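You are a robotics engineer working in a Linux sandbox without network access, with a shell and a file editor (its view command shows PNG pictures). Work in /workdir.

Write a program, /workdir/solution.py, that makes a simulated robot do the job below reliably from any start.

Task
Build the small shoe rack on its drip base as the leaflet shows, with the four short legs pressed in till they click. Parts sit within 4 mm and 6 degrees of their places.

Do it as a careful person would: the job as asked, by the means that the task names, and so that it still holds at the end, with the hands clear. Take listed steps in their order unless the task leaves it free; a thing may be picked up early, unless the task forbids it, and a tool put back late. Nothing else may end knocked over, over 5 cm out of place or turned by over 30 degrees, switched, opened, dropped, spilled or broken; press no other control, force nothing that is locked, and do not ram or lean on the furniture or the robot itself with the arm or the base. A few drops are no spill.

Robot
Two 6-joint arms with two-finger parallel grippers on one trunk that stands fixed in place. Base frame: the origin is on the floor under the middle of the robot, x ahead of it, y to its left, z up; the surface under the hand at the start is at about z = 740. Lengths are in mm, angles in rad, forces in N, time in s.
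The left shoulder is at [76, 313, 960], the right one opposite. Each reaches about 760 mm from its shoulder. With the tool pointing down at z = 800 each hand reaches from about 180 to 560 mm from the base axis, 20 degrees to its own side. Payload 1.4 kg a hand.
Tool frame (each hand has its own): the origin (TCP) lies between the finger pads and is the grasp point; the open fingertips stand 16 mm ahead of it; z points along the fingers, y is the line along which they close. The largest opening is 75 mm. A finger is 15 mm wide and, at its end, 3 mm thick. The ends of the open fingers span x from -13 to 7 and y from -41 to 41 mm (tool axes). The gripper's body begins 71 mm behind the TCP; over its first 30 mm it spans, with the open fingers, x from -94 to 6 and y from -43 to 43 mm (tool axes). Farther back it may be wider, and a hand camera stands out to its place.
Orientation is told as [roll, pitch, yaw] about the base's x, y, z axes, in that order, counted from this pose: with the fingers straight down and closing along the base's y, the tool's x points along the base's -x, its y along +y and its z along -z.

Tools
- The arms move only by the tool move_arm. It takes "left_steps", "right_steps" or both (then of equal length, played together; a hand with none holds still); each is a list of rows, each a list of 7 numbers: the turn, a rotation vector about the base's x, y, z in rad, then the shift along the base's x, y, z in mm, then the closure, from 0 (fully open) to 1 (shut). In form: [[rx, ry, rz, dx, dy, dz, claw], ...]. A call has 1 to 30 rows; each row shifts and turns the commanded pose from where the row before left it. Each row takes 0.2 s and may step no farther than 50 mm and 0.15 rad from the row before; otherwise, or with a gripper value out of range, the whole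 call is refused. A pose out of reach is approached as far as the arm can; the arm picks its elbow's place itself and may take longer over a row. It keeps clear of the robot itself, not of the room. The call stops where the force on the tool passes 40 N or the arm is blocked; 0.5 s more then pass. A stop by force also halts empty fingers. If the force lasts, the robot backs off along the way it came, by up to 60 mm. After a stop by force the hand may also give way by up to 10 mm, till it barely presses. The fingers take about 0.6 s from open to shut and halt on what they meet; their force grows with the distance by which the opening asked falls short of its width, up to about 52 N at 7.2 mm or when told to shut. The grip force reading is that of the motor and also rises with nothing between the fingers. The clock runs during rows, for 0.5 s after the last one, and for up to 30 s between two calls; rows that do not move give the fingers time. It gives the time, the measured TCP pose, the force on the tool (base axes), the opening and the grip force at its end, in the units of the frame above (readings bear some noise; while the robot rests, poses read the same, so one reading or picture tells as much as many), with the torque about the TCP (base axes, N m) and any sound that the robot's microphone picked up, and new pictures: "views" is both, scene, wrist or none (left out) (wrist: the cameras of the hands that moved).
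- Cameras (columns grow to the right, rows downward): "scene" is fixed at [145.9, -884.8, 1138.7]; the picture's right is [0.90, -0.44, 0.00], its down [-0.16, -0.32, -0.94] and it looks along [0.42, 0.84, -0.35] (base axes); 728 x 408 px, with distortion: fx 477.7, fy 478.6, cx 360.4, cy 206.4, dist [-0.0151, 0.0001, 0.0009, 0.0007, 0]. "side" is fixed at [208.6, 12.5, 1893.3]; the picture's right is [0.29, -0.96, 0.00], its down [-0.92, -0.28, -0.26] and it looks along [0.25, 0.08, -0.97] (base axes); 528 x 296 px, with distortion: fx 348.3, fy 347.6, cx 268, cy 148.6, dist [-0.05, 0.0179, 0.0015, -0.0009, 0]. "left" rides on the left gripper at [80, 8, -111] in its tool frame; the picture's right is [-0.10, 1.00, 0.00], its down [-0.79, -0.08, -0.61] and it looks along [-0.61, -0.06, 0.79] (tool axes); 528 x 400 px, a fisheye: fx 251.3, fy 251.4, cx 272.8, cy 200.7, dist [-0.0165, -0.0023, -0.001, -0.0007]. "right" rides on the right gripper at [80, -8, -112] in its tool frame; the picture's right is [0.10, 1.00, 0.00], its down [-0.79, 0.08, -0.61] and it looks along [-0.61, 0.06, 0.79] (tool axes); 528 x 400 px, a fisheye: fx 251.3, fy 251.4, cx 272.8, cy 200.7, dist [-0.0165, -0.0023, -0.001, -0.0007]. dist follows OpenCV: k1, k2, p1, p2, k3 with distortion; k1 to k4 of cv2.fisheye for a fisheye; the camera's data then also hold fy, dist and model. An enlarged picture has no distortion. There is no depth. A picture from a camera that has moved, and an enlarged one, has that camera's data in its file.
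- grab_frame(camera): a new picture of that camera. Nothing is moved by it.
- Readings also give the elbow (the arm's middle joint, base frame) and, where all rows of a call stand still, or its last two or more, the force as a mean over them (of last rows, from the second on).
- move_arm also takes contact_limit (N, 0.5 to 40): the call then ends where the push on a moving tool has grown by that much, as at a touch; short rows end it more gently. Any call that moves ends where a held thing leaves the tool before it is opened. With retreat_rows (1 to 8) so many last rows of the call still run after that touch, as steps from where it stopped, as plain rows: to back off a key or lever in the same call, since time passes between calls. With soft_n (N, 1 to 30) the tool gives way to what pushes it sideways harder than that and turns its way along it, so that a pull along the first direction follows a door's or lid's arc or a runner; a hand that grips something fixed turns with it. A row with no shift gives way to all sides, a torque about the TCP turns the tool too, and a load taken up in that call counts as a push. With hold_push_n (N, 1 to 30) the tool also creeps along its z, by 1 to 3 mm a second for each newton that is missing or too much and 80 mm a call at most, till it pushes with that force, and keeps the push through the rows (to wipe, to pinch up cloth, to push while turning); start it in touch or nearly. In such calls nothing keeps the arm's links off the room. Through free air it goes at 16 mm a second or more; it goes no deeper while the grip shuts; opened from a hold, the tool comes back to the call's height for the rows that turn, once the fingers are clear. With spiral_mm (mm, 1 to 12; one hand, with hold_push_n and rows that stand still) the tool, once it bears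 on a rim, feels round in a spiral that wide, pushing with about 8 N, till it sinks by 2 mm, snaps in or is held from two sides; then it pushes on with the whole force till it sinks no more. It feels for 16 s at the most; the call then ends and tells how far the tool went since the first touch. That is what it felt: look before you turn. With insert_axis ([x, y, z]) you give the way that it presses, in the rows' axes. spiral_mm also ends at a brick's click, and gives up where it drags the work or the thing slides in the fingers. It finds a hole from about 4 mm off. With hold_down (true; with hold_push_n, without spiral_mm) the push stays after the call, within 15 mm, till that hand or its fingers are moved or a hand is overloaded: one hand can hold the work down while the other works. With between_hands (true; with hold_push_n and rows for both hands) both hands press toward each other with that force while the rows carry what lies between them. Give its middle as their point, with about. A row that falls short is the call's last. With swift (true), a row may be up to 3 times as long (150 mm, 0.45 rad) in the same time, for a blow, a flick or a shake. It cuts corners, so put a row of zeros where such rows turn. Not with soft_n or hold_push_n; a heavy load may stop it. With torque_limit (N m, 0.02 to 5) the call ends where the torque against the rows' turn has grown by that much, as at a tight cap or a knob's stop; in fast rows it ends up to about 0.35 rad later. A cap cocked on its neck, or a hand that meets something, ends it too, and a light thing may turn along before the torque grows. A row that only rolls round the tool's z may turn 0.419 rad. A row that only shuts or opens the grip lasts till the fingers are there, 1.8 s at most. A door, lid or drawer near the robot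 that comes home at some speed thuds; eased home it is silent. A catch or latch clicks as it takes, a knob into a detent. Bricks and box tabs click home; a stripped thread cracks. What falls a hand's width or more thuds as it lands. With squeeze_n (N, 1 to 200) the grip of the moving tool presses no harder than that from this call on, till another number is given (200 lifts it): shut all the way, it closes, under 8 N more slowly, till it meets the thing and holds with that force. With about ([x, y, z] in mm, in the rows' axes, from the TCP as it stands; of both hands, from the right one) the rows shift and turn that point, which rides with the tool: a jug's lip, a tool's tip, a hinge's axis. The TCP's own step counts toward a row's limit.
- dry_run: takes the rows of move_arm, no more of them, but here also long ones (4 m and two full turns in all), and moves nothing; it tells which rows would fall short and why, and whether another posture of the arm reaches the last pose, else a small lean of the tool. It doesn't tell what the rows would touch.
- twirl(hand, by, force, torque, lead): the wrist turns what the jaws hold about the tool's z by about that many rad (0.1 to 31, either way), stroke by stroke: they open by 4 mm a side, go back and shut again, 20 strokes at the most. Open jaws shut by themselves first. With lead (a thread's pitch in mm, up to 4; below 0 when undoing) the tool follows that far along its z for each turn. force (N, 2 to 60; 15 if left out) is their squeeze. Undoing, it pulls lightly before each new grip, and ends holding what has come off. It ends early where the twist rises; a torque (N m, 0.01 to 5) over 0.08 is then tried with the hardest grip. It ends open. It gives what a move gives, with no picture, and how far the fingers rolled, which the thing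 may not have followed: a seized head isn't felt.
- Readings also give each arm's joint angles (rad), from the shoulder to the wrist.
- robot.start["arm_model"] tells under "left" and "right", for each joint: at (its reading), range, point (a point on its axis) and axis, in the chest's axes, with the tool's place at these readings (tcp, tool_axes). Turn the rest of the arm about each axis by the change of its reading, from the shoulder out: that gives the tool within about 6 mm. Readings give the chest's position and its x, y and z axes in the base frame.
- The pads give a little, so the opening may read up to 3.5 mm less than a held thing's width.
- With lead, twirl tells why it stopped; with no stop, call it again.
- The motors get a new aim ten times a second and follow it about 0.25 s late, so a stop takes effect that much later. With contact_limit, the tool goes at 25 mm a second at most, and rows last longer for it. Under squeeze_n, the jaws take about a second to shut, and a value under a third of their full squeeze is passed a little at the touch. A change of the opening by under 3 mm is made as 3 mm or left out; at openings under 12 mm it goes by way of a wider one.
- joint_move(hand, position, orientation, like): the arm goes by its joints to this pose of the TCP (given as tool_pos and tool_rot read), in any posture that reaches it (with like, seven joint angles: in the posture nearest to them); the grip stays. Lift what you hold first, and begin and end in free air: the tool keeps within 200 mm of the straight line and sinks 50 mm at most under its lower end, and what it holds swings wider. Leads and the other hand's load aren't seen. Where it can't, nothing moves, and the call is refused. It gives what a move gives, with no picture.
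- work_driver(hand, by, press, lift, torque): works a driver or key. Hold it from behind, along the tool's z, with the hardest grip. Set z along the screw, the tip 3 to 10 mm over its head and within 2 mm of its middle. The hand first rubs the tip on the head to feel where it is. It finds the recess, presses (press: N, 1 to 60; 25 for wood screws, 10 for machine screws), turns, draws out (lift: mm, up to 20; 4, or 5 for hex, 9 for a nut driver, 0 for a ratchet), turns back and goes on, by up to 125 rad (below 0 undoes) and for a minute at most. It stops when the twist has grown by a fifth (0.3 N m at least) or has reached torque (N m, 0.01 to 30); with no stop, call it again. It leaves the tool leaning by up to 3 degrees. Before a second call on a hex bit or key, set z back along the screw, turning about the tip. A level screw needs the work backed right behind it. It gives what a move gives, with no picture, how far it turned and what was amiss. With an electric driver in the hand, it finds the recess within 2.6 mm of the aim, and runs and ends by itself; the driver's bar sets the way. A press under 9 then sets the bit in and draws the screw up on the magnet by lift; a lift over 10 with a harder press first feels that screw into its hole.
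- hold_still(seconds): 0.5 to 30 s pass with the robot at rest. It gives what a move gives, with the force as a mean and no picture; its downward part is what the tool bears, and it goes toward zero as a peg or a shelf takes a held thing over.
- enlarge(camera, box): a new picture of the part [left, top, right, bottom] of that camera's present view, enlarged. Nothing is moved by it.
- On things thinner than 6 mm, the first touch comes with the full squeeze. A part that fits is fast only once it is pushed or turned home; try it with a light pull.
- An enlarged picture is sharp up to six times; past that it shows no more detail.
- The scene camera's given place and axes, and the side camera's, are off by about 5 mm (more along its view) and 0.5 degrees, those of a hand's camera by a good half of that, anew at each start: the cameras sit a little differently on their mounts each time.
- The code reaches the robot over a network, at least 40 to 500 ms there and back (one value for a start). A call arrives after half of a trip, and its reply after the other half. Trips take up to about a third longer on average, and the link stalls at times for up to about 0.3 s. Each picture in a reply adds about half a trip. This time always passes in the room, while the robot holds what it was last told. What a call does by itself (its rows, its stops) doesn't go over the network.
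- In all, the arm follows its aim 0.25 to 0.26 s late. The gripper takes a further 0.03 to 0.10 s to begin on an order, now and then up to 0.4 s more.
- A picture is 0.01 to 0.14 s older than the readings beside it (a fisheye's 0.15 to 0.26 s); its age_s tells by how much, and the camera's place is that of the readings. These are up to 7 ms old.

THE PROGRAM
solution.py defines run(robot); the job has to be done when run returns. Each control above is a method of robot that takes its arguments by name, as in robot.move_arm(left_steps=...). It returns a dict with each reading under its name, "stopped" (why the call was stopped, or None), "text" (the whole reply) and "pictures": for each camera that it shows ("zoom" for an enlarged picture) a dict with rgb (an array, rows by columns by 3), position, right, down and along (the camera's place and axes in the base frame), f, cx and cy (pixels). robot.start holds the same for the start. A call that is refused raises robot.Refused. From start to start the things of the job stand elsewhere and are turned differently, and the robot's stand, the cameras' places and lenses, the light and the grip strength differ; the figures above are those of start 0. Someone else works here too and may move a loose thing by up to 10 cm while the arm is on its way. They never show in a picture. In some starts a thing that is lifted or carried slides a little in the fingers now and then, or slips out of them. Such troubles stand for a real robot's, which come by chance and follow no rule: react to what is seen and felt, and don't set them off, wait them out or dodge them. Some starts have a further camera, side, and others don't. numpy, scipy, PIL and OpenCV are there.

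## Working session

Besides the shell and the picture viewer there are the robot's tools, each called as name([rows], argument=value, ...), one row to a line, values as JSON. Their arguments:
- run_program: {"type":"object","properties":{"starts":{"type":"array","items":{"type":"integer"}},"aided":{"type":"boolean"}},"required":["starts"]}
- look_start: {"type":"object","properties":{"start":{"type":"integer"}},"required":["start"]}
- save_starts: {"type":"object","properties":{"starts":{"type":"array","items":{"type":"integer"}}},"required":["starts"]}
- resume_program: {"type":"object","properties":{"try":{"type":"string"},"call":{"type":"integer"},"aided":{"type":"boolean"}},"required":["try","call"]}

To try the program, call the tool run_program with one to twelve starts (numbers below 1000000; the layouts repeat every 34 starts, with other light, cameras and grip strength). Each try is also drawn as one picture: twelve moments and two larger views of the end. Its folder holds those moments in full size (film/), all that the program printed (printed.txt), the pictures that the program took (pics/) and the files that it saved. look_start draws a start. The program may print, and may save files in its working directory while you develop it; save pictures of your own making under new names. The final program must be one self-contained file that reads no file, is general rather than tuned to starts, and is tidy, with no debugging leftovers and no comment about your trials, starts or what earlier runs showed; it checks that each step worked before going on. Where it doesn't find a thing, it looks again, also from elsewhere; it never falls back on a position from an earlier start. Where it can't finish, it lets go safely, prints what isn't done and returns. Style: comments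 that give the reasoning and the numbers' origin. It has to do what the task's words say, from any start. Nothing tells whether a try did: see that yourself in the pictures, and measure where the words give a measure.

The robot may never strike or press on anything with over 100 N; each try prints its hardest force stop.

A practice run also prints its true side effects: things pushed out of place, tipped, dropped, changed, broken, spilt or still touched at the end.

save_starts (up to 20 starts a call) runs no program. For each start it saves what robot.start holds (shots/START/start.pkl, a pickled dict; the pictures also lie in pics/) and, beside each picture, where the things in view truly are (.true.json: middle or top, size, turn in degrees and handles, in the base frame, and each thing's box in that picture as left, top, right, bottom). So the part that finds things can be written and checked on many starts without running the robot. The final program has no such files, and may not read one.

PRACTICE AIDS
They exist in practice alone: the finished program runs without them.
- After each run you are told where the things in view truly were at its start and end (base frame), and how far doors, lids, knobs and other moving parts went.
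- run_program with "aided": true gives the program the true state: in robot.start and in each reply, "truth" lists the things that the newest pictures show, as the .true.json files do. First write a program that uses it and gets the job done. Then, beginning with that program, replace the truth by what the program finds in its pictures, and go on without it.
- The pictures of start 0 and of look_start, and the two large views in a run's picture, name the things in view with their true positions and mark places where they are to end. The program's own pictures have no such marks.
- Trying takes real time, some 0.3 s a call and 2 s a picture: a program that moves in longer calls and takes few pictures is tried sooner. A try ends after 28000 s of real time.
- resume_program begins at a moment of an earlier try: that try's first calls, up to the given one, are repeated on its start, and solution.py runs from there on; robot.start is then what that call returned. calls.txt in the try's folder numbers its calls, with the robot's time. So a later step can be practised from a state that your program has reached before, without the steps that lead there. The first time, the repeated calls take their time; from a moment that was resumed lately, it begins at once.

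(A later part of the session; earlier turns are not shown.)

```bash
cd /workdir && wc -l src/*.py && cat src/c_vision.py
```

```text
   190 src/a_geom.py
   296 src/b_shapes.py
   545 src/c_vision.py
   299 src/d_arm.py
   304 src/e_plan.py
   545 src/f_scene.py
   676 src/g_job.py
  2855 total

# ------------------------------------------------------------------------------------------------
# Seeing: the shapes' edges are fitted to the pictures' edges.
# ------------------------------------------------------------------------------------------------
ODDS = 0.7  # what a sample with the wrong stuff beside it costs; one on an edge earns 1
TRUST = 0.3  # neighbouring samples err alike, so each counts as this much of a measurement good to 1 px


class Body:
    """A thing with a pose in its parent's axes (in the robot's, with no parent).

    Fits move `rel`, held toward `home` by the standard deviations in `sigma`.
    """

    def __init__(self, kind, shape=None, parent=None, rel=None, sigma=None):
        self.kind, self.shape, self.facing = kind, shape, [0.0]  # for a bar, the evidence for each way round
        self.put(parent, np.eye(4) if rel is None else rel, np.zeros(6) if sigma is None else sigma)

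    def put(self, parent, rel, sigma):
        self.parent, self.rel, self.home, self.sigma = parent, rel.copy(), rel.copy(), sigma

    @property
    def pose(self):
        return self.rel if self.parent is None else self.parent.pose @ self.rel

    def chain(self):
        return [self] + ([] if self.parent is None else self.parent.chain())

    def corners(self):
        return apply(self.pose, list(itertools.product(*zip(self.shape.low, self.shape.high))))


def hidden(eye, points, bodies):
    result = np.zeros(len(points), bool)
    for body in bodies:
        back = inv(body.pose)
        result[~result] = body.shape.hides(apply(back, eye), apply(back, points[~result]))
    return result


def ramp(x, zero, one):
    return np.clip((x - zero) / (one - zero), 0, 1)


def tones(image):
    """Brightness and coolness (blue over red) of each pixel, as logarithms: light and colour cast only add to them."""
    colour = np.log(image + 6)
    return colour.mean(2), colour[..., 2] - colour[..., 0]


def wood_tones(picture):
    """The tones of the table in a camera. It is 0.45 warmer than the gripper, which fills the picture's foot."""
    bright, cool = tones(cv2.blur(picture["rgb"].astype(np.float32), (3, 3)))
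    black, neutral = (np.median(tone[345:398, 225:320]) for tone in (bright, cool))
    wood = bright[(cool < neutral - 0.35) & (bright > black)]
    return np.median(wood) if len(wood) > 3000 else black + 0.8, neutral - 0.45


class View:
    """One picture and the body that stands for its camera. `screens` gives the bodies that may hide things
    from it, and `known` the outline (a convex hull) of the part of the table on which all things are known."""
    NOISE = 1.2   # grey levels per pixel: weaker slopes are the camera's noise
    GRAIN = 3.0   # and on wood, so much more is its grain
    CLEAR = 4.0   # a slope of this size counts as half a sure edge

    def __init__(self, picture, eye, screens=list, known=list):
        self.lens, self.eye, self.screens, self.known = picture, eye, screens, known
        self.image = cv2.GaussianBlur(picture["rgb"].astype(np.float32), (0, 0), 0.7)
        self.bright, self.cool = (tone - np.float32(wood) for tone, wood in zip(tones(self.image), eye.wood))
        # +1 on wood, -1 on all else, 0 where that can't be told: wood in shade looks like its mirror image in
        # the black parts' sides, and where the picture is burnt out it has no colour.
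        warm = 2 * ramp(self.cool + 0.1 * ramp(self.bright, -0.6, -1.1), 0.28, 0.12) - 1
        self.wood = np.clip(warm, ramp(self.image[..., 0], 235, 250) - 1, ramp(self.bright, -0.65, -0.25))
        self.model, self.bend = picture.get("model"), np.r_[picture.get("dist", [])[::-1], 1]
        self.focal = np.array([picture["f"], picture.get("fy", picture["f"])])
        self.middle = np.array([picture["cx"], picture["cy"]])
        self.size = np.array(self.image.shape[1::-1])
        self.maps = {}

    def pixels(self, c):
        """Pixel places of points given in the camera's axes."""
        if self.model == "fisheye":
            off = np.hypot(c[..., 0], c[..., 1]) + 1e-9
            angle = np.arctan2(off, c[..., 2])
            flat = c[..., :2] * (angle * np.polyval(self.bend, angle**2) / off)[..., None]
        else:
            flat = c[..., :2] / np.maximum(c[..., 2:], 1e-3)
        return flat * self.focal + self.middle

    def rays(self, pixels):
        flat = (pixels - self.middle) / self.focal
        if self.model != "fisheye":
            return unit(np.c_[flat, np.ones(len(flat))])
        angle = bent = norm(flat) + 1e-9
        for _ in range(5):
            angle = bent / np.polyval(self.bend, angle**2)
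        return np.c_[flat * (np.sin(angle) / bent)[:, None], np.cos(angle)]

    def shows(self, c, pixels, border=3):
        inside = ((pixels > border) & (pixels < self.size - 1 - border)).all(-1) & (c[..., 2] > 10)
        if self.model == "fisheye":  # outside about 1.03 focal lengths the picture is black
            inside &= norm((pixels - self.middle) / self.focal) < 1.02
        return inside

    def sees(self, points, but=()):
        """Which of these points the picture shows. The bodies in `but` count as clear."""
        eye = self.eye.pose
        c = apply(inv(eye), points)
        seen = self.shows(c, self.pixels(c))
        seen[seen] = ~hidden(eye[:3, 3], points[seen], [b for b in self.screens() if b not in but])
        return seen

    def table_points(self, pixels):
        """Where the pixels' rays meet the table top, or else points far out along them."""
        eye = self.eye.pose
        rays = self.rays(pixels) @ eye[:3, :3].T
        return eye[:3, 3] + rays * (eye[2, 3] - TABLE - 1) / np.maximum(-rays[:, 2:], 0.02)

    def expected(self, pixels):
        """+1 where the bare table should show, -1 where a thing that can't look like wood should, else 0."""
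        points, screens, known = self.table_points(pixels), self.screens(), self.known()
        plain = [b for b in screens if b.kind in ("base", "bar", "handle", "card")]
        sure = ~hidden(self.eye.pose[:3, 3], points, [b for b in screens if b not in plain])
        result = np.zeros(len(points))
        if len(known):
            result[sure] = (np.c_[points[sure, :2], np.ones(sure.sum())] @ known.T).max(1) < 0
        result[np.flatnonzero(sure)[hidden(self.eye.pose[:3, 3], points[sure], plain)]] = -1
        return result

    def edges_across(self, pixels, normals, sides, reach):
        """Offsets (px) and sureness of the clearest edges along each normal that have the expected stuff on
        their two sides, and for each whole offset how much the stuff there is at odds with that."""
        steps = np.arange(-reach - 3, reach + 4)[None, :, None]
        line = (pixels[:, None] + steps * normals[:, None]).astype(np.float32)
        along = (normals[:, ::-1] * [-1, 1])[:, None].astype(np.float32)
        colour = sum(cv2.remap(self.image, line + k * along, None, cv2.INTER_LINEAR, borderMode=cv2.BORDER_REPLICATE)
                     for k in (-2, -1, 0, 1, 2)) / 5
        wood = cv2.remap(self.wood, line, None, cv2.INTER_LINEAR)
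        odds = np.maximum(np.maximum(-sides[:, :1] * wood[:, :-6], -sides[:, 1:] * wood[:, 6:]), 0)
        slope = norm(colour[:, 3:-1] - colour[:, 1:-3]) / 2
        a, b, c = slope[:, :-2], slope[:, 1:-1], slope[:, 2:]
        noise = self.NOISE + self.GRAIN * np.maximum(np.minimum(wood[:, :-6], wood[:, 6:]), 0)
        peak = np.where((b >= a) & (b > c), np.maximum(b - noise, 0), 0)
        sure = peak / (peak + self.CLEAR) * (1 - 0.85 * odds)
        offset = np.arange(-reach, reach + 1) + 0.5 * (a - c) / np.minimum(a - 2 * b + c, -1e-6)
        best = np.argsort(-sure, 1)[:, :3 + reach // 5]
        sure = np.take_along_axis(sure, best, 1)
        return np.take_along_axis(offset, best, 1) * (sure > 0), sure, odds

    def edge_score(self, pixels, normals, sides, blur):
        """How much of an edge across these normals, with these sides, lies within about `blur` px of these places."""
        if blur not in self.maps:
            gx, gy = (cv2.Sobel(self.image, -1, *d, scale=1 / 8) for d in ((1, 0), (0, 1)))
            xx, xy, yy = (gx * gx).sum(2), (gx * gy).sum(2), (gy * gy).sum(2)
            noise = self.NOISE + self.GRAIN * np.maximum(cv2.erode(self.wood, np.ones((5, 5))), 0)
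            way, slope = 0.5 * np.arctan2(2 * xy, xx - yy), np.maximum(np.sqrt(xx + yy) - noise, 0)
            sure = slope / (slope + 2 * self.CLEAR)
            disc = cv2.getStructuringElement(cv2.MORPH_ELLIPSE, (2 * (blur // 2) + 1,) * 2)
            self.maps[blur] = np.array([cv2.GaussianBlur(cv2.dilate(
                sure * np.maximum(np.cos(2 * (way - k * np.pi / 8)), 0) ** 4, disc), (0, 0), blur / 2)
                for k in range(8)], np.float32)
        way = np.round(np.arctan2(normals[..., 1], normals[..., 0]) * 8 / np.pi).astype(int) % 8
        at, *beside = (np.clip(pixels + 0.5 + k * normals, 0, self.size - 1).astype(int) for k in (0, -4, 4))
        odds = np.maximum(*(-side * self.wood[p[..., 1], p[..., 0]] for side, p in zip(sides.T, beside)))
        return self.maps[blur][way, at[..., 1], at[..., 0]] - 0.4 * np.maximum(odds, 0)


class Samples:
    """The edge samples of some bodies that a view should show, with all hidden ones left out."""

    def __init__(self, view, bodies):
        self.view, self.bodies = view, bodies
        eye, parts = view.eye.pose, []
        for body in bodies:
            T = body.pose
            place = body.shape.outline(apply(inv(T), eye[:3, 3]))
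            # Little shows of a part in the other hand, but that little is what the look is for.
            stress = 2 if body.chain()[-1].kind == "hand" and body.chain()[-1] is not view.eye.parent else 1
            parts.append(np.c_[apply(T, place), body.shape.edges[:, 3:6] @ T[:3, :3].T, place,
                               body.shape.edges[:, 7:] * [1, stress], np.full(len(place), len(parts))])
        rows = np.concatenate(parts)
        rows = rows[view.sees(rows[:, :3])]
        c = apply(inv(eye), rows[:, :3])
        self.owner, self.pixels = rows[:, 11].astype(int), view.pixels(c)
        self.parts = [(bodies[k], rows[self.owner == k, 6:9]) for k in np.unique(self.owner)]
        along = (view.pixels(c + 0.05 * rows[:, 3:6] @ eye[:3, :3]) - self.pixels) / 0.05
        # Offsets are counted in steps across the edge: a pixel, or half a millimetre, to which the shapes hold.
        step = np.clip(0.5 * view.focal[0] / norm(c), 1, 2.5)[:, None]
        self.normals = unit(along)[:, ::-1] * [-1, 1] * step
        self.across = self.normals / step**2
        self.sides = view.expected((self.pixels[:, None] + [[-3], [3]] * self.normals[:, None]).reshape(-1, 2)).reshape(-1, 2)
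        # Samples closer together than 5 px see the same piece of edge and share its weight. Amid many edges,
        # meeting one says less.
        crowd = np.minimum(3 * self.edges(self.pixels, 15)[1], 1).sum(1) if len(rows) else 1
        self.weight = rows[:, 10] * np.minimum(norm(along) * rows[:, 9] / 5, 1) / np.maximum(crowd / 2.5, 1)

    def edges(self, pixels, reach, keep=slice(None)):
        return self.view.edges_across(pixels[keep], self.normals[keep], self.sides[keep], reach)

    def places(self):
        """The samples' places as the bodies are now: in the room, in the camera's axes and in the picture."""
        world = np.concatenate([apply(body.pose, part) for body, part in self.parts])
        c = apply(inv(self.view.eye.pose), world)
        return world, c, self.view.pixels(c)

    def motion(self, free):
        """Pixel places now, and their change with the twists of the free bodies (n x 2 x 6 each)."""
        world, c, pixels = self.places()
        by_shift = (self.view.pixels(c + 0.01 * self.view.eye.pose[:3, None, :3]) - pixels).transpose(1, 2, 0) / 0.01
        by_turn, blocks = np.cross(world[:, None], by_shift), []
        for body in free:
            T = body.pose
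            rides = np.array([body in b.chain() for b in self.bodies], float)[self.owner]
            sign = (rides - (body in self.view.eye.chain()))[:, None, None]
            blocks.append(sign * body.sigma * np.concatenate(
                [by_shift @ T[:3, :3], by_turn @ T[:3, :3] + by_shift @ np.cross(T[:3, 3], T[:3, :3].T).T], 2))
        return pixels, np.concatenate(blocks, 2)


def strain(free):
    """How far the bodies lie from their homes, in standard deviations."""
    return np.concatenate([untwist(inv(b.home) @ b.rel) / np.where(b.sigma > 0, b.sigma, np.inf) for b in free])


def nudge(free, step):
    for body, part in zip(free, step.reshape(-1, 6)):
        body.rel = body.rel @ twist(part * body.sigma)


def refine(sets, free, reach, widths):
    """Gauss-Newton steps that draw each sample to the edges near it, with a shrinking catch width (px).

    Returns the information matrix of the free twists, in units of their standard deviations.
    """
    found = []
    for s in sets:
        pixels = s.places()[2]
        found.append((pixels, *s.edges(pixels, reach)[:2]))
    for width in widths:
        H, g = np.eye(6 * len(free)), -strain(free)
        for s, (start, offset, sure) in zip(sets, found):
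            pixels, J = s.motion(free)
            J = (J * s.across[:, :, None]).sum(1)
            miss = offset - ((pixels - start) * s.across).sum(1)[:, None]
            pull = sure * np.exp(-0.5 * (miss / width) ** 2)
            total = pull.sum(1) + 0.05
            weight = TRUST * s.weight * pull.max(1) / max(width, 1.0)
            H += J.T @ (J * weight[:, None])
            g += J.T @ (weight * (pull * miss).sum(1) / total)
        nudge(free, np.linalg.solve(H, g))
    return H


def agreement(sets, within=1.0):
    """For each body: the weight of its samples that lie on an edge, and the weight of all of them."""
    result = {}
    for s in sets:
        offset, sure, odds = s.edges(s.places()[2], 2)
        hit = ((np.minimum(3 * sure, 1) * np.exp(-0.5 * (offset / within) ** 2)).max(1) - ODDS * odds[:, 2]) * s.weight
        both = np.stack([np.bincount(s.owner, part, len(s.bodies)) for part in (hit, s.weight)], 1)
        for k, body in enumerate(s.bodies):
            result[body] = result.get(body, 0) + both[k]
    return result


def tally(views, bodies):
    """The weight of all the bodies' samples that lie on an edge, and the weight of all of them."""
    return sum(agreement(samples(views, bodies)).values(), np.zeros(2))


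def search(samples, free, tries=3, blur=3, limit=3.0):
    """Starting points for a fit: the best places on a grid over the three ways in which the free
    bodies, within `limit` standard deviations, move the samples the most."""
    pixels, J = samples.motion(free)
    keep = np.argsort(-samples.weight * np.random.default_rng(0).random(len(pixels)))[:350]
< truncated lines 285-305 >
...it costs a fit to lie so far from the homes. Now and then a thing is far off, so it grows slowly."""
    return 10 * np.log1p((strains.reshape(strains.shape[:-1] + (-1, 6)) ** 2).sum(-1) / 6).sum(-1)


def scatter(sets, free, catch, keep_best, count=160):
    """Parallel edges can hold a fit in a wrong place. This starts many fits at once, on a linear model,
    and gives the steps to the best few results. They start about `catch` px around the present place;
    with two cameras, most of them along the ways that one of the two can't tell."""
    rng, parts, reach = np.random.default_rng(0), [], 10 + 2 * catch
    for s in sets:
        pixels, J = s.motion(free)
        keep = np.argsort(-s.weight * rng.random(len(pixels)))[:300]
        parts.append(((J * s.across[:, :, None]).sum(1)[keep], *s.edges(pixels, reach, keep),
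                      s.weight[keep] * s.weight.sum() / s.weight[keep].sum(), np.full(len(keep), s.view.eye is sets[0].view.eye)))
    J, offset, sure, odds, weight, first = (np.concatenate(part).astype(np.float32) for part in zip(*parts))
    offset, sure = (np.ascontiguousarray(part.T[:, None]) for part in (offset, sure))
    table = np.arange(-reach, reach + 0.1, 0.5, dtype=np.float32)[:, None]
    now, one, rows = strain(free), np.eye(6 * len(free)), np.arange(len(J))
    scale = J.T @ (J * weight[:, None]) / weight.sum()
    held = [0] + [J.T @ (J * (weight * part)[:, None]) / 100 for part in (first, 1 - first) if not first.all()]
    steps = np.concatenate([rng.normal(size=(count // len(held), len(one)))
                            @ np.linalg.cholesky(np.linalg.inv(one / 1.8**2 + scale / catch**2 + H)).T for H in held])
    steps *= np.linspace(0, 1, len(steps))[rng.permutation(len(steps)), None] ** 0.3
    for width in (0.6 * catch, 0.4 * catch, 2.2, 1.6, 1.2, 1.0, 1.0, None):
        moves = (steps @ J.T).astype(np.float32)
        # What each sample earns, and where it is drawn to, is tabled by its move in half pixels.
        pull = np.minimum(3 * sure, 1) * np.exp(-0.5 * ((offset - table) / (width or 1.0)) ** 2)
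        at = np.clip(2 * (moves + reach) + 0.5, 0, 4 * reach).astype(int)
        hold = weight * pull.max(0)[at, rows]
        if width:
            hold *= TRUST / width
            g = (hold * (((pull * offset).sum(0) / (pull.sum(0) + 1e-6))[at, rows] - moves)) @ J - now - steps
            steps = steps + np.linalg.solve(one + (J.T * hold[:, None]) @ J, g[..., None])[..., 0]
    score, best = hold.sum(1) - ODDS * odds[rows, at // 2] @ weight - surprise(now + steps), []
    while len(best) < keep_best and np.isfinite(score).any():
        best.append(steps[score.argmax()])
        score[(((steps - best[-1]) @ scale) * (steps - best[-1])).sum(1) < 1.0] = -np.inf
    return best


def samples(views, bodies, free=None):
    """With `free`, only the samples that those bodies move in the picture."""
    sets = []
    for view in views:
        shown = [b for b in bodies if not free or any((f in b.chain()) != (f in view.eye.chain()) for f in free)]
        sets += [Samples(view, shown)] if shown else []
    return [s for s in sets if len(s.weight) > 5]


def merit(sets, free):
    return sum(hit for hit, _ in agreement(sets).values()) - surprise(strain(free))


def take_best(sets, free, steps, reach, widths):
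    """Fits the free bodies from each of these starting steps, and leaves them at the best result."""
    begin, results = [b.rel for b in free], []
    for step in steps:
        nudge(free, step)
        refine(sets, free, reach, widths)
        results.append((merit(sets, free), [b.rel for b in free]))
        for body, rel in zip(free, begin):
            body.rel = rel
    for body, rel in zip(free, max(results, key=lambda r: r[0])[1]):
        body.rel = rel


def locate(views, bodies, free, tries=3, blur=3, rounds=1, catch=5):
    """Moves the free bodies so that the edges of `bodies` fit the views. Returns the information matrix."""
    seen, stay = samples(views, bodies, free), [np.zeros(6 * len(free))]
    if seen and tries:
        starts = [start for s in seen if s.weight.sum() > 0.1 * max(s.weight.sum() for s in seen)
                  for start in search(s, free, tries, blur)]
        take_best(seen, free, stay + [-strain(free)] + starts + scatter(seen, free, 3 * blur, 2), 2 * blur + 1,
                  (blur, 0.8 * blur, 0.6 * blur, 0.4 * blur, 1.0))
        seen = samples(views, bodies, free)
    for _ in range(rounds if seen else 0):
        take_best(seen, free, stay + scatter(seen, free, catch, 3), 4, (1.5, 1.2, 1.0))
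    return refine(seen, free, 3, (1.2, 1.0, 0.8, 0.8))


# ------------------------------------------------------------------------------------------------
# Finding: a thing that stands anywhere on the table is first sought by its colour.
# ------------------------------------------------------------------------------------------------
STUFF = {"base": 0, "bar": 1, "handle": 1, "rod": 2, "card": 3}  # blue, black, steel, white; upright steel mirrors wood
CELL = 4.0  # mm between the places that are tried
WHOLE_TABLE = np.array([[170, -660], [960, 660]])  # what the hands can reach of it, and a little more


def stuff_map(view, stuff, but=()):
    """Whether each pixel looks like that stuff (+1) or not (-1); 0 where a known thing shows.

    Light and colour cast vary, so colours are taken as log ratios to the table's wood, the warmest stuff
    there. On that scale paper is 0.4 brighter, the base 0.35 darker and black parts 1.1; grey is 0.4 to 0.5
    cooler and the base 0.6.
    """
    (width, height), bright, cool = view.size, view.bright, view.cool
    floor = view.table_points(np.mgrid[1:height:3, 1:width:3][::-1].reshape(2, -1).T)
    free = view.sees(floor, but) & (floor[:, 2] < TABLE + 2)
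    table = np.c_[bright[1::3, 1::3].ravel(), cool[1::3, 1::3].ravel()][free & (norm(floor[:, :2] - [560, 0]) < 480)]
    if len(table) < 100:
        return np.zeros((height, width), np.float32)
    wood = np.median(table[table[:, 1] < np.median(table[:, 1])], 0)
    black, grey = np.clip((wood[0] - bright - 0.4) / 0.4, 0, 1), np.clip((cool - wood[1] - 0.12) / 0.25, 0, 1)
    dim, light = np.clip((wood[0] - bright + 0.2) / 0.2, 0, 1), np.clip((bright - wood[0]) / 0.3, -1, 1)
    like = (grey * (1 - black / 2) * dim, black, grey * (1 - black), (1 + grey * light) / 2)[stuff]
    free = cv2.resize(free.reshape(len(range(1, height, 3)), -1).astype(np.float32), (width, height))
    return ((2 * like - 1) * free).astype(np.float32)


def evenly(points, count):
    """So many of the points, evenly spread, so that a thing's ends get their share."""
    chosen, apart = [], np.full(len(points), np.inf)
    for _ in range(count):
        chosen.append(points[apart.argmax()])
        apart = np.minimum(apart, norm(points - chosen[-1]))
    return np.array(chosen)


def marks(bodies):
    """Points inside the bodies and just beside them, on a few levels: x, y, z, weight."""
    if bodies[0].kind == "card":  # the white around its dark picture, and that picture
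        white = [[0, y, z] for y in range(-66, 67, 12) for z in (-40, 58)]
        white += [[0, y, z] for y in (-90, -76, 76, 90) for z in (-26, 8, 26)]
        dark = [[0, y, z] for y in range(-56, 57, 16) for z in (-26, 8, 26)]
        return np.concatenate([np.c_[apply(bodies[0].pose, part), np.full(len(part), sign / len(part) / 2)]
                               for part, sign in ((white, 1), (dark, -1))])
    rng, rows = np.random.default_rng(0), []
    corners = np.concatenate([body.corners() for body in bodies])
    points = rng.uniform(corners.min(0) - [18, 18, 0], corners.max(0) + [18, 18, 0], (12000, 3))

    def gaps():
        return np.min([b.shape.distance(apply(inv(b.pose), points)) for b in bodies], 0)

    points[:, 2] = rng.choice(np.percentile(points[gaps() < -2, 2], [20, 50, 80]), len(points))
    gap = gaps()
    for part, sign in ((points[gap < -2], 1), (points[(gap > 8) & (gap < 18)], -1)):
        chosen = evenly(part, 40 + 10 * len(bodies))
        rows.append(np.c_[chosen, np.full(len(chosen), sign / len(chosen) / 2)])
    return np.concatenate(rows)


def scan(view, family, region, count):
    """The best shifts (within the region: least and most x, y) and turns for a thing that stands at the
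    origin, with what stands in it. Returns (score, pose) pairs; a score of 1 means that every mark fits."""
    coloured = [b for b in family if b.kind in STUFF]
    if not coloured:
        return []
    points, votes = marks(coloured), stuff_map(view, STUFF[coloured[0].kind], family)
    size = norm(points[:, :2]).max()
    pad, (n, m) = int(size / CELL) + 2, (np.ptp(region, axis=0) / CELL).astype(int)
    x, y = np.mgrid[-pad:n + pad, -pad:m + pad] * CELL + np.reshape(region[0], (2, 1, 1))
    planes, peaks = {}, []
    for z in set(points[:, 2]):
        c = apply(inv(view.eye.pose), np.stack([x, y, 0 * x + z], -1))
        planes[z] = cv2.remap(votes, view.pixels(c).astype(np.float32), None, cv2.INTER_LINEAR)
    for yaw in np.linspace(0, 2 * np.pi, 2 * int(np.pi * size / (1.6 * CELL)), endpoint=False):
        score = np.zeros((n, m), np.float32)
        for (i, j), p in zip(np.round(points[:, :3] @ rot_z(yaw)[:2].T / CELL).astype(int) + pad, points):
            cv2.scaleAdd(planes[p[2]][i:i + n, j:j + m], p[3], score, score)
        for i, j in np.argwhere((score > 0.3) & (score == cv2.dilate(score, np.ones((9, 9))))):
            peaks.append((score[i, j], x[i + pad, j + pad], y[i + pad, j + pad], yaw))
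    peaks, best = np.array(sorted(peaks, reverse=True)).reshape(-1, 4), []
    while len(peaks) and len(best) < count:
        score, px, py, yaw = peaks[0]
        best.append((score, pose(rot_z(yaw), [px, py, 0])))
        turned = abs(wrap(peaks[:, 3] - yaw, 2 * np.pi if family[0].kind in ("holder", "leaflet") else np.pi))
        peaks = peaks[(norm(peaks[:, 1:3] - [px, py]) > 26) | (turned > 25 * DEG)]
    return best


def odd_map(view, base):
    """For every second pixel: +1 where something shows that is neither wood nor base, -1 where they show,
    and 0 where a known part or an arm does. Anything wider than a part, like the floor, counts as -1."""
    bright, cool = view.bright[::2, ::2], view.cool[::2, ::2]
    pixels = 2 * np.indices(cool.shape)[::-1].reshape(2, -1).T
    points, eye = view.table_points(pixels), view.eye.pose[:3, 3]
    covered = hidden(eye, points, [b for b in view.screens() if b.kind not in ("base", "holder")])
    free = (view.shows(100 * view.rays(pixels), pixels) & ~covered).reshape(cool.shape)
    tray = free & hidden(eye, points, [base]).reshape(cool.shape)
    shade, blue = (np.median(tone[tray]) if tray.sum() > 300 else usual for tone, usual in ((bright, -0.35), (cool, 0.6)))
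    unlike_base = np.maximum(ramp(abs(cool - blue), 0.06, 0.12), ramp(bright - shade, 0.5, 0.8))
    odd = cv2.medianBlur(np.minimum(ramp(cool, 0.12, 0.28), unlike_base).astype(np.float32), 3)
    odd = cv2.morphologyEx(odd, cv2.MORPH_TOPHAT, cv2.getStructuringElement(cv2.MORPH_ELLIPSE, (31, 31)))
    return (2 * odd - 1) * cv2.erode(free.astype(np.float32), np.ones((3, 3)))


def skyline(bodies):
    """Gives, for points (n x m x 3), how high they are above the table and the bodies' bounds under them."""
    def cells(points):
        return ((points[..., :2] - WHOLE_TABLE[0]) / CELL).astype(np.float32)

    tops = np.zeros(cells(WHOLE_TABLE[1]).astype(int)[::-1], np.float32)
    for corners in sorted((body.corners() for body in bodies), key=lambda corners: corners[:, 2].max()):
        cv2.fillConvexPoly(tops, cv2.convexHull(cells(corners)).astype(np.int32), corners[:, 2].max() - TABLE)
    tops = cv2.dilate(tops, np.ones((5, 5)))
    return lambda points: points[..., 2] - TABLE - cv2.remap(tops, cells(points), None, cv2.INTER_NEAREST)


def fallen_poses(maps, shape, above):
    """Poses, the best first, at which a part would fill the odd spots in these (view, odd map) pairs, and
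    wouldn't float over the skyline `above`.

    Many poses, lying on a side or tilted a little, are tried on the odd spots' rays; the best of them
    are then improved by random steps.
    """
    rng, middle, size = np.random.default_rng(len(maps)), (shape.low + shape.high) / 2, norm(shape.high - shape.low) / 2
    inside = rng.uniform(shape.low, shape.high, (6000, 3))
    inside = np.c_[evenly(inside[shape.distance(inside) < -2.5], 28) - middle, np.zeros(28)]

    def score(poses):
        points, votes = placed(poses, inside)[..., :3], 0
        for view, odd in maps:
            pixels = view.pixels(apply(inv(view.eye.pose), points)) / 2
            votes += cv2.remap(odd, pixels.astype(np.float32), None, cv2.INTER_LINEAR).mean(1)
        balls = placed(poses, shape.balls - np.r_[middle, 0])
        height, floating = (balls[..., 2] - balls[..., 3]).min(1) - TABLE, (above(balls) - balls[..., 3]).min(1)
        return votes / len(maps) - 0.0004 * height - 0.02 * np.maximum(floating, 0) - 0.05 * np.maximum(-height - 2, 0)

    spots = [np.zeros((0, 3))]
    for view, odd in maps:
        pixels, eye = 2 * np.argwhere(odd > 0.5)[:, ::-1], view.eye.pose[:3, 3]
        floor = view.table_points(pixels)
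        floor = floor[floor[:, 2] < TABLE + 2]
        if len(floor):
            floor = rng.choice(floor, (200, 1000))
            heights = 3 + rng.exponential(rng.choice([15, 120], (200, 1000, 1)))
            points = floor + (eye - floor) * heights / (eye[2] - TABLE)
            over_table = ((points[..., :2] > WHOLE_TABLE[0]) & (points[..., :2] < WHOLE_TABLE[1])).all(2)
            spots.append(points[over_table & (above(points) < 40) & (norm(points - eye) < 600)][:30000 // len(maps)])
    spots = np.concatenate(spots)
    if len(spots) < 300:
        return []
    n, poses = len(spots), np.tile(np.eye(4), (len(spots), 1, 1))
    tilts = rng.normal(size=(n, 3)) * rng.choice([0.02, 0.3], (n, 1))
    sides = rng.choice(Rotation.create_group("O").as_matrix(), n)
    poses[:, :3, :3] = turn(np.outer(rng.uniform(0, 2 * np.pi, n), EZ)) @ turn(tilts) @ sides
    poses[:, :3, 3] = spots - np.einsum("nij,nj->ni", poses[:, :3, :3], rng.choice(inside[:, :3], n))
    poses = poses[np.argsort(-np.concatenate([score(part) for part in np.array_split(poses, 6)]))[:300]]
    for step in np.geomspace(12, 1.5, 12):
        steps = rng.normal(size=(len(poses), 20, 6)) * step * rng.random((len(poses), 20, 6)) * np.repeat([1, 1.5 / size], 3)
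        steps[:, 0] = 0
        tries = moved(np.repeat(poses, 20, 0), steps.reshape(-1, 6))
        scores = score(tries).reshape(-1, 20)
        poses = tries[20 * np.arange(len(poses)) + scores.argmax(1)]
    order, results = np.argsort(-scores.max(1))[:(scores.max(1) > 0.1).sum()], []
    while len(order) and len(results) < 4:
        results.append(poses[order[0]] @ shift(*-middle))
        points = placed(poses[order], inside)[..., :3]
        order = order[cdist(points[0], points.reshape(-1, 3)).min(0).reshape(len(order), -1).max(1) > 12]
    return results
```

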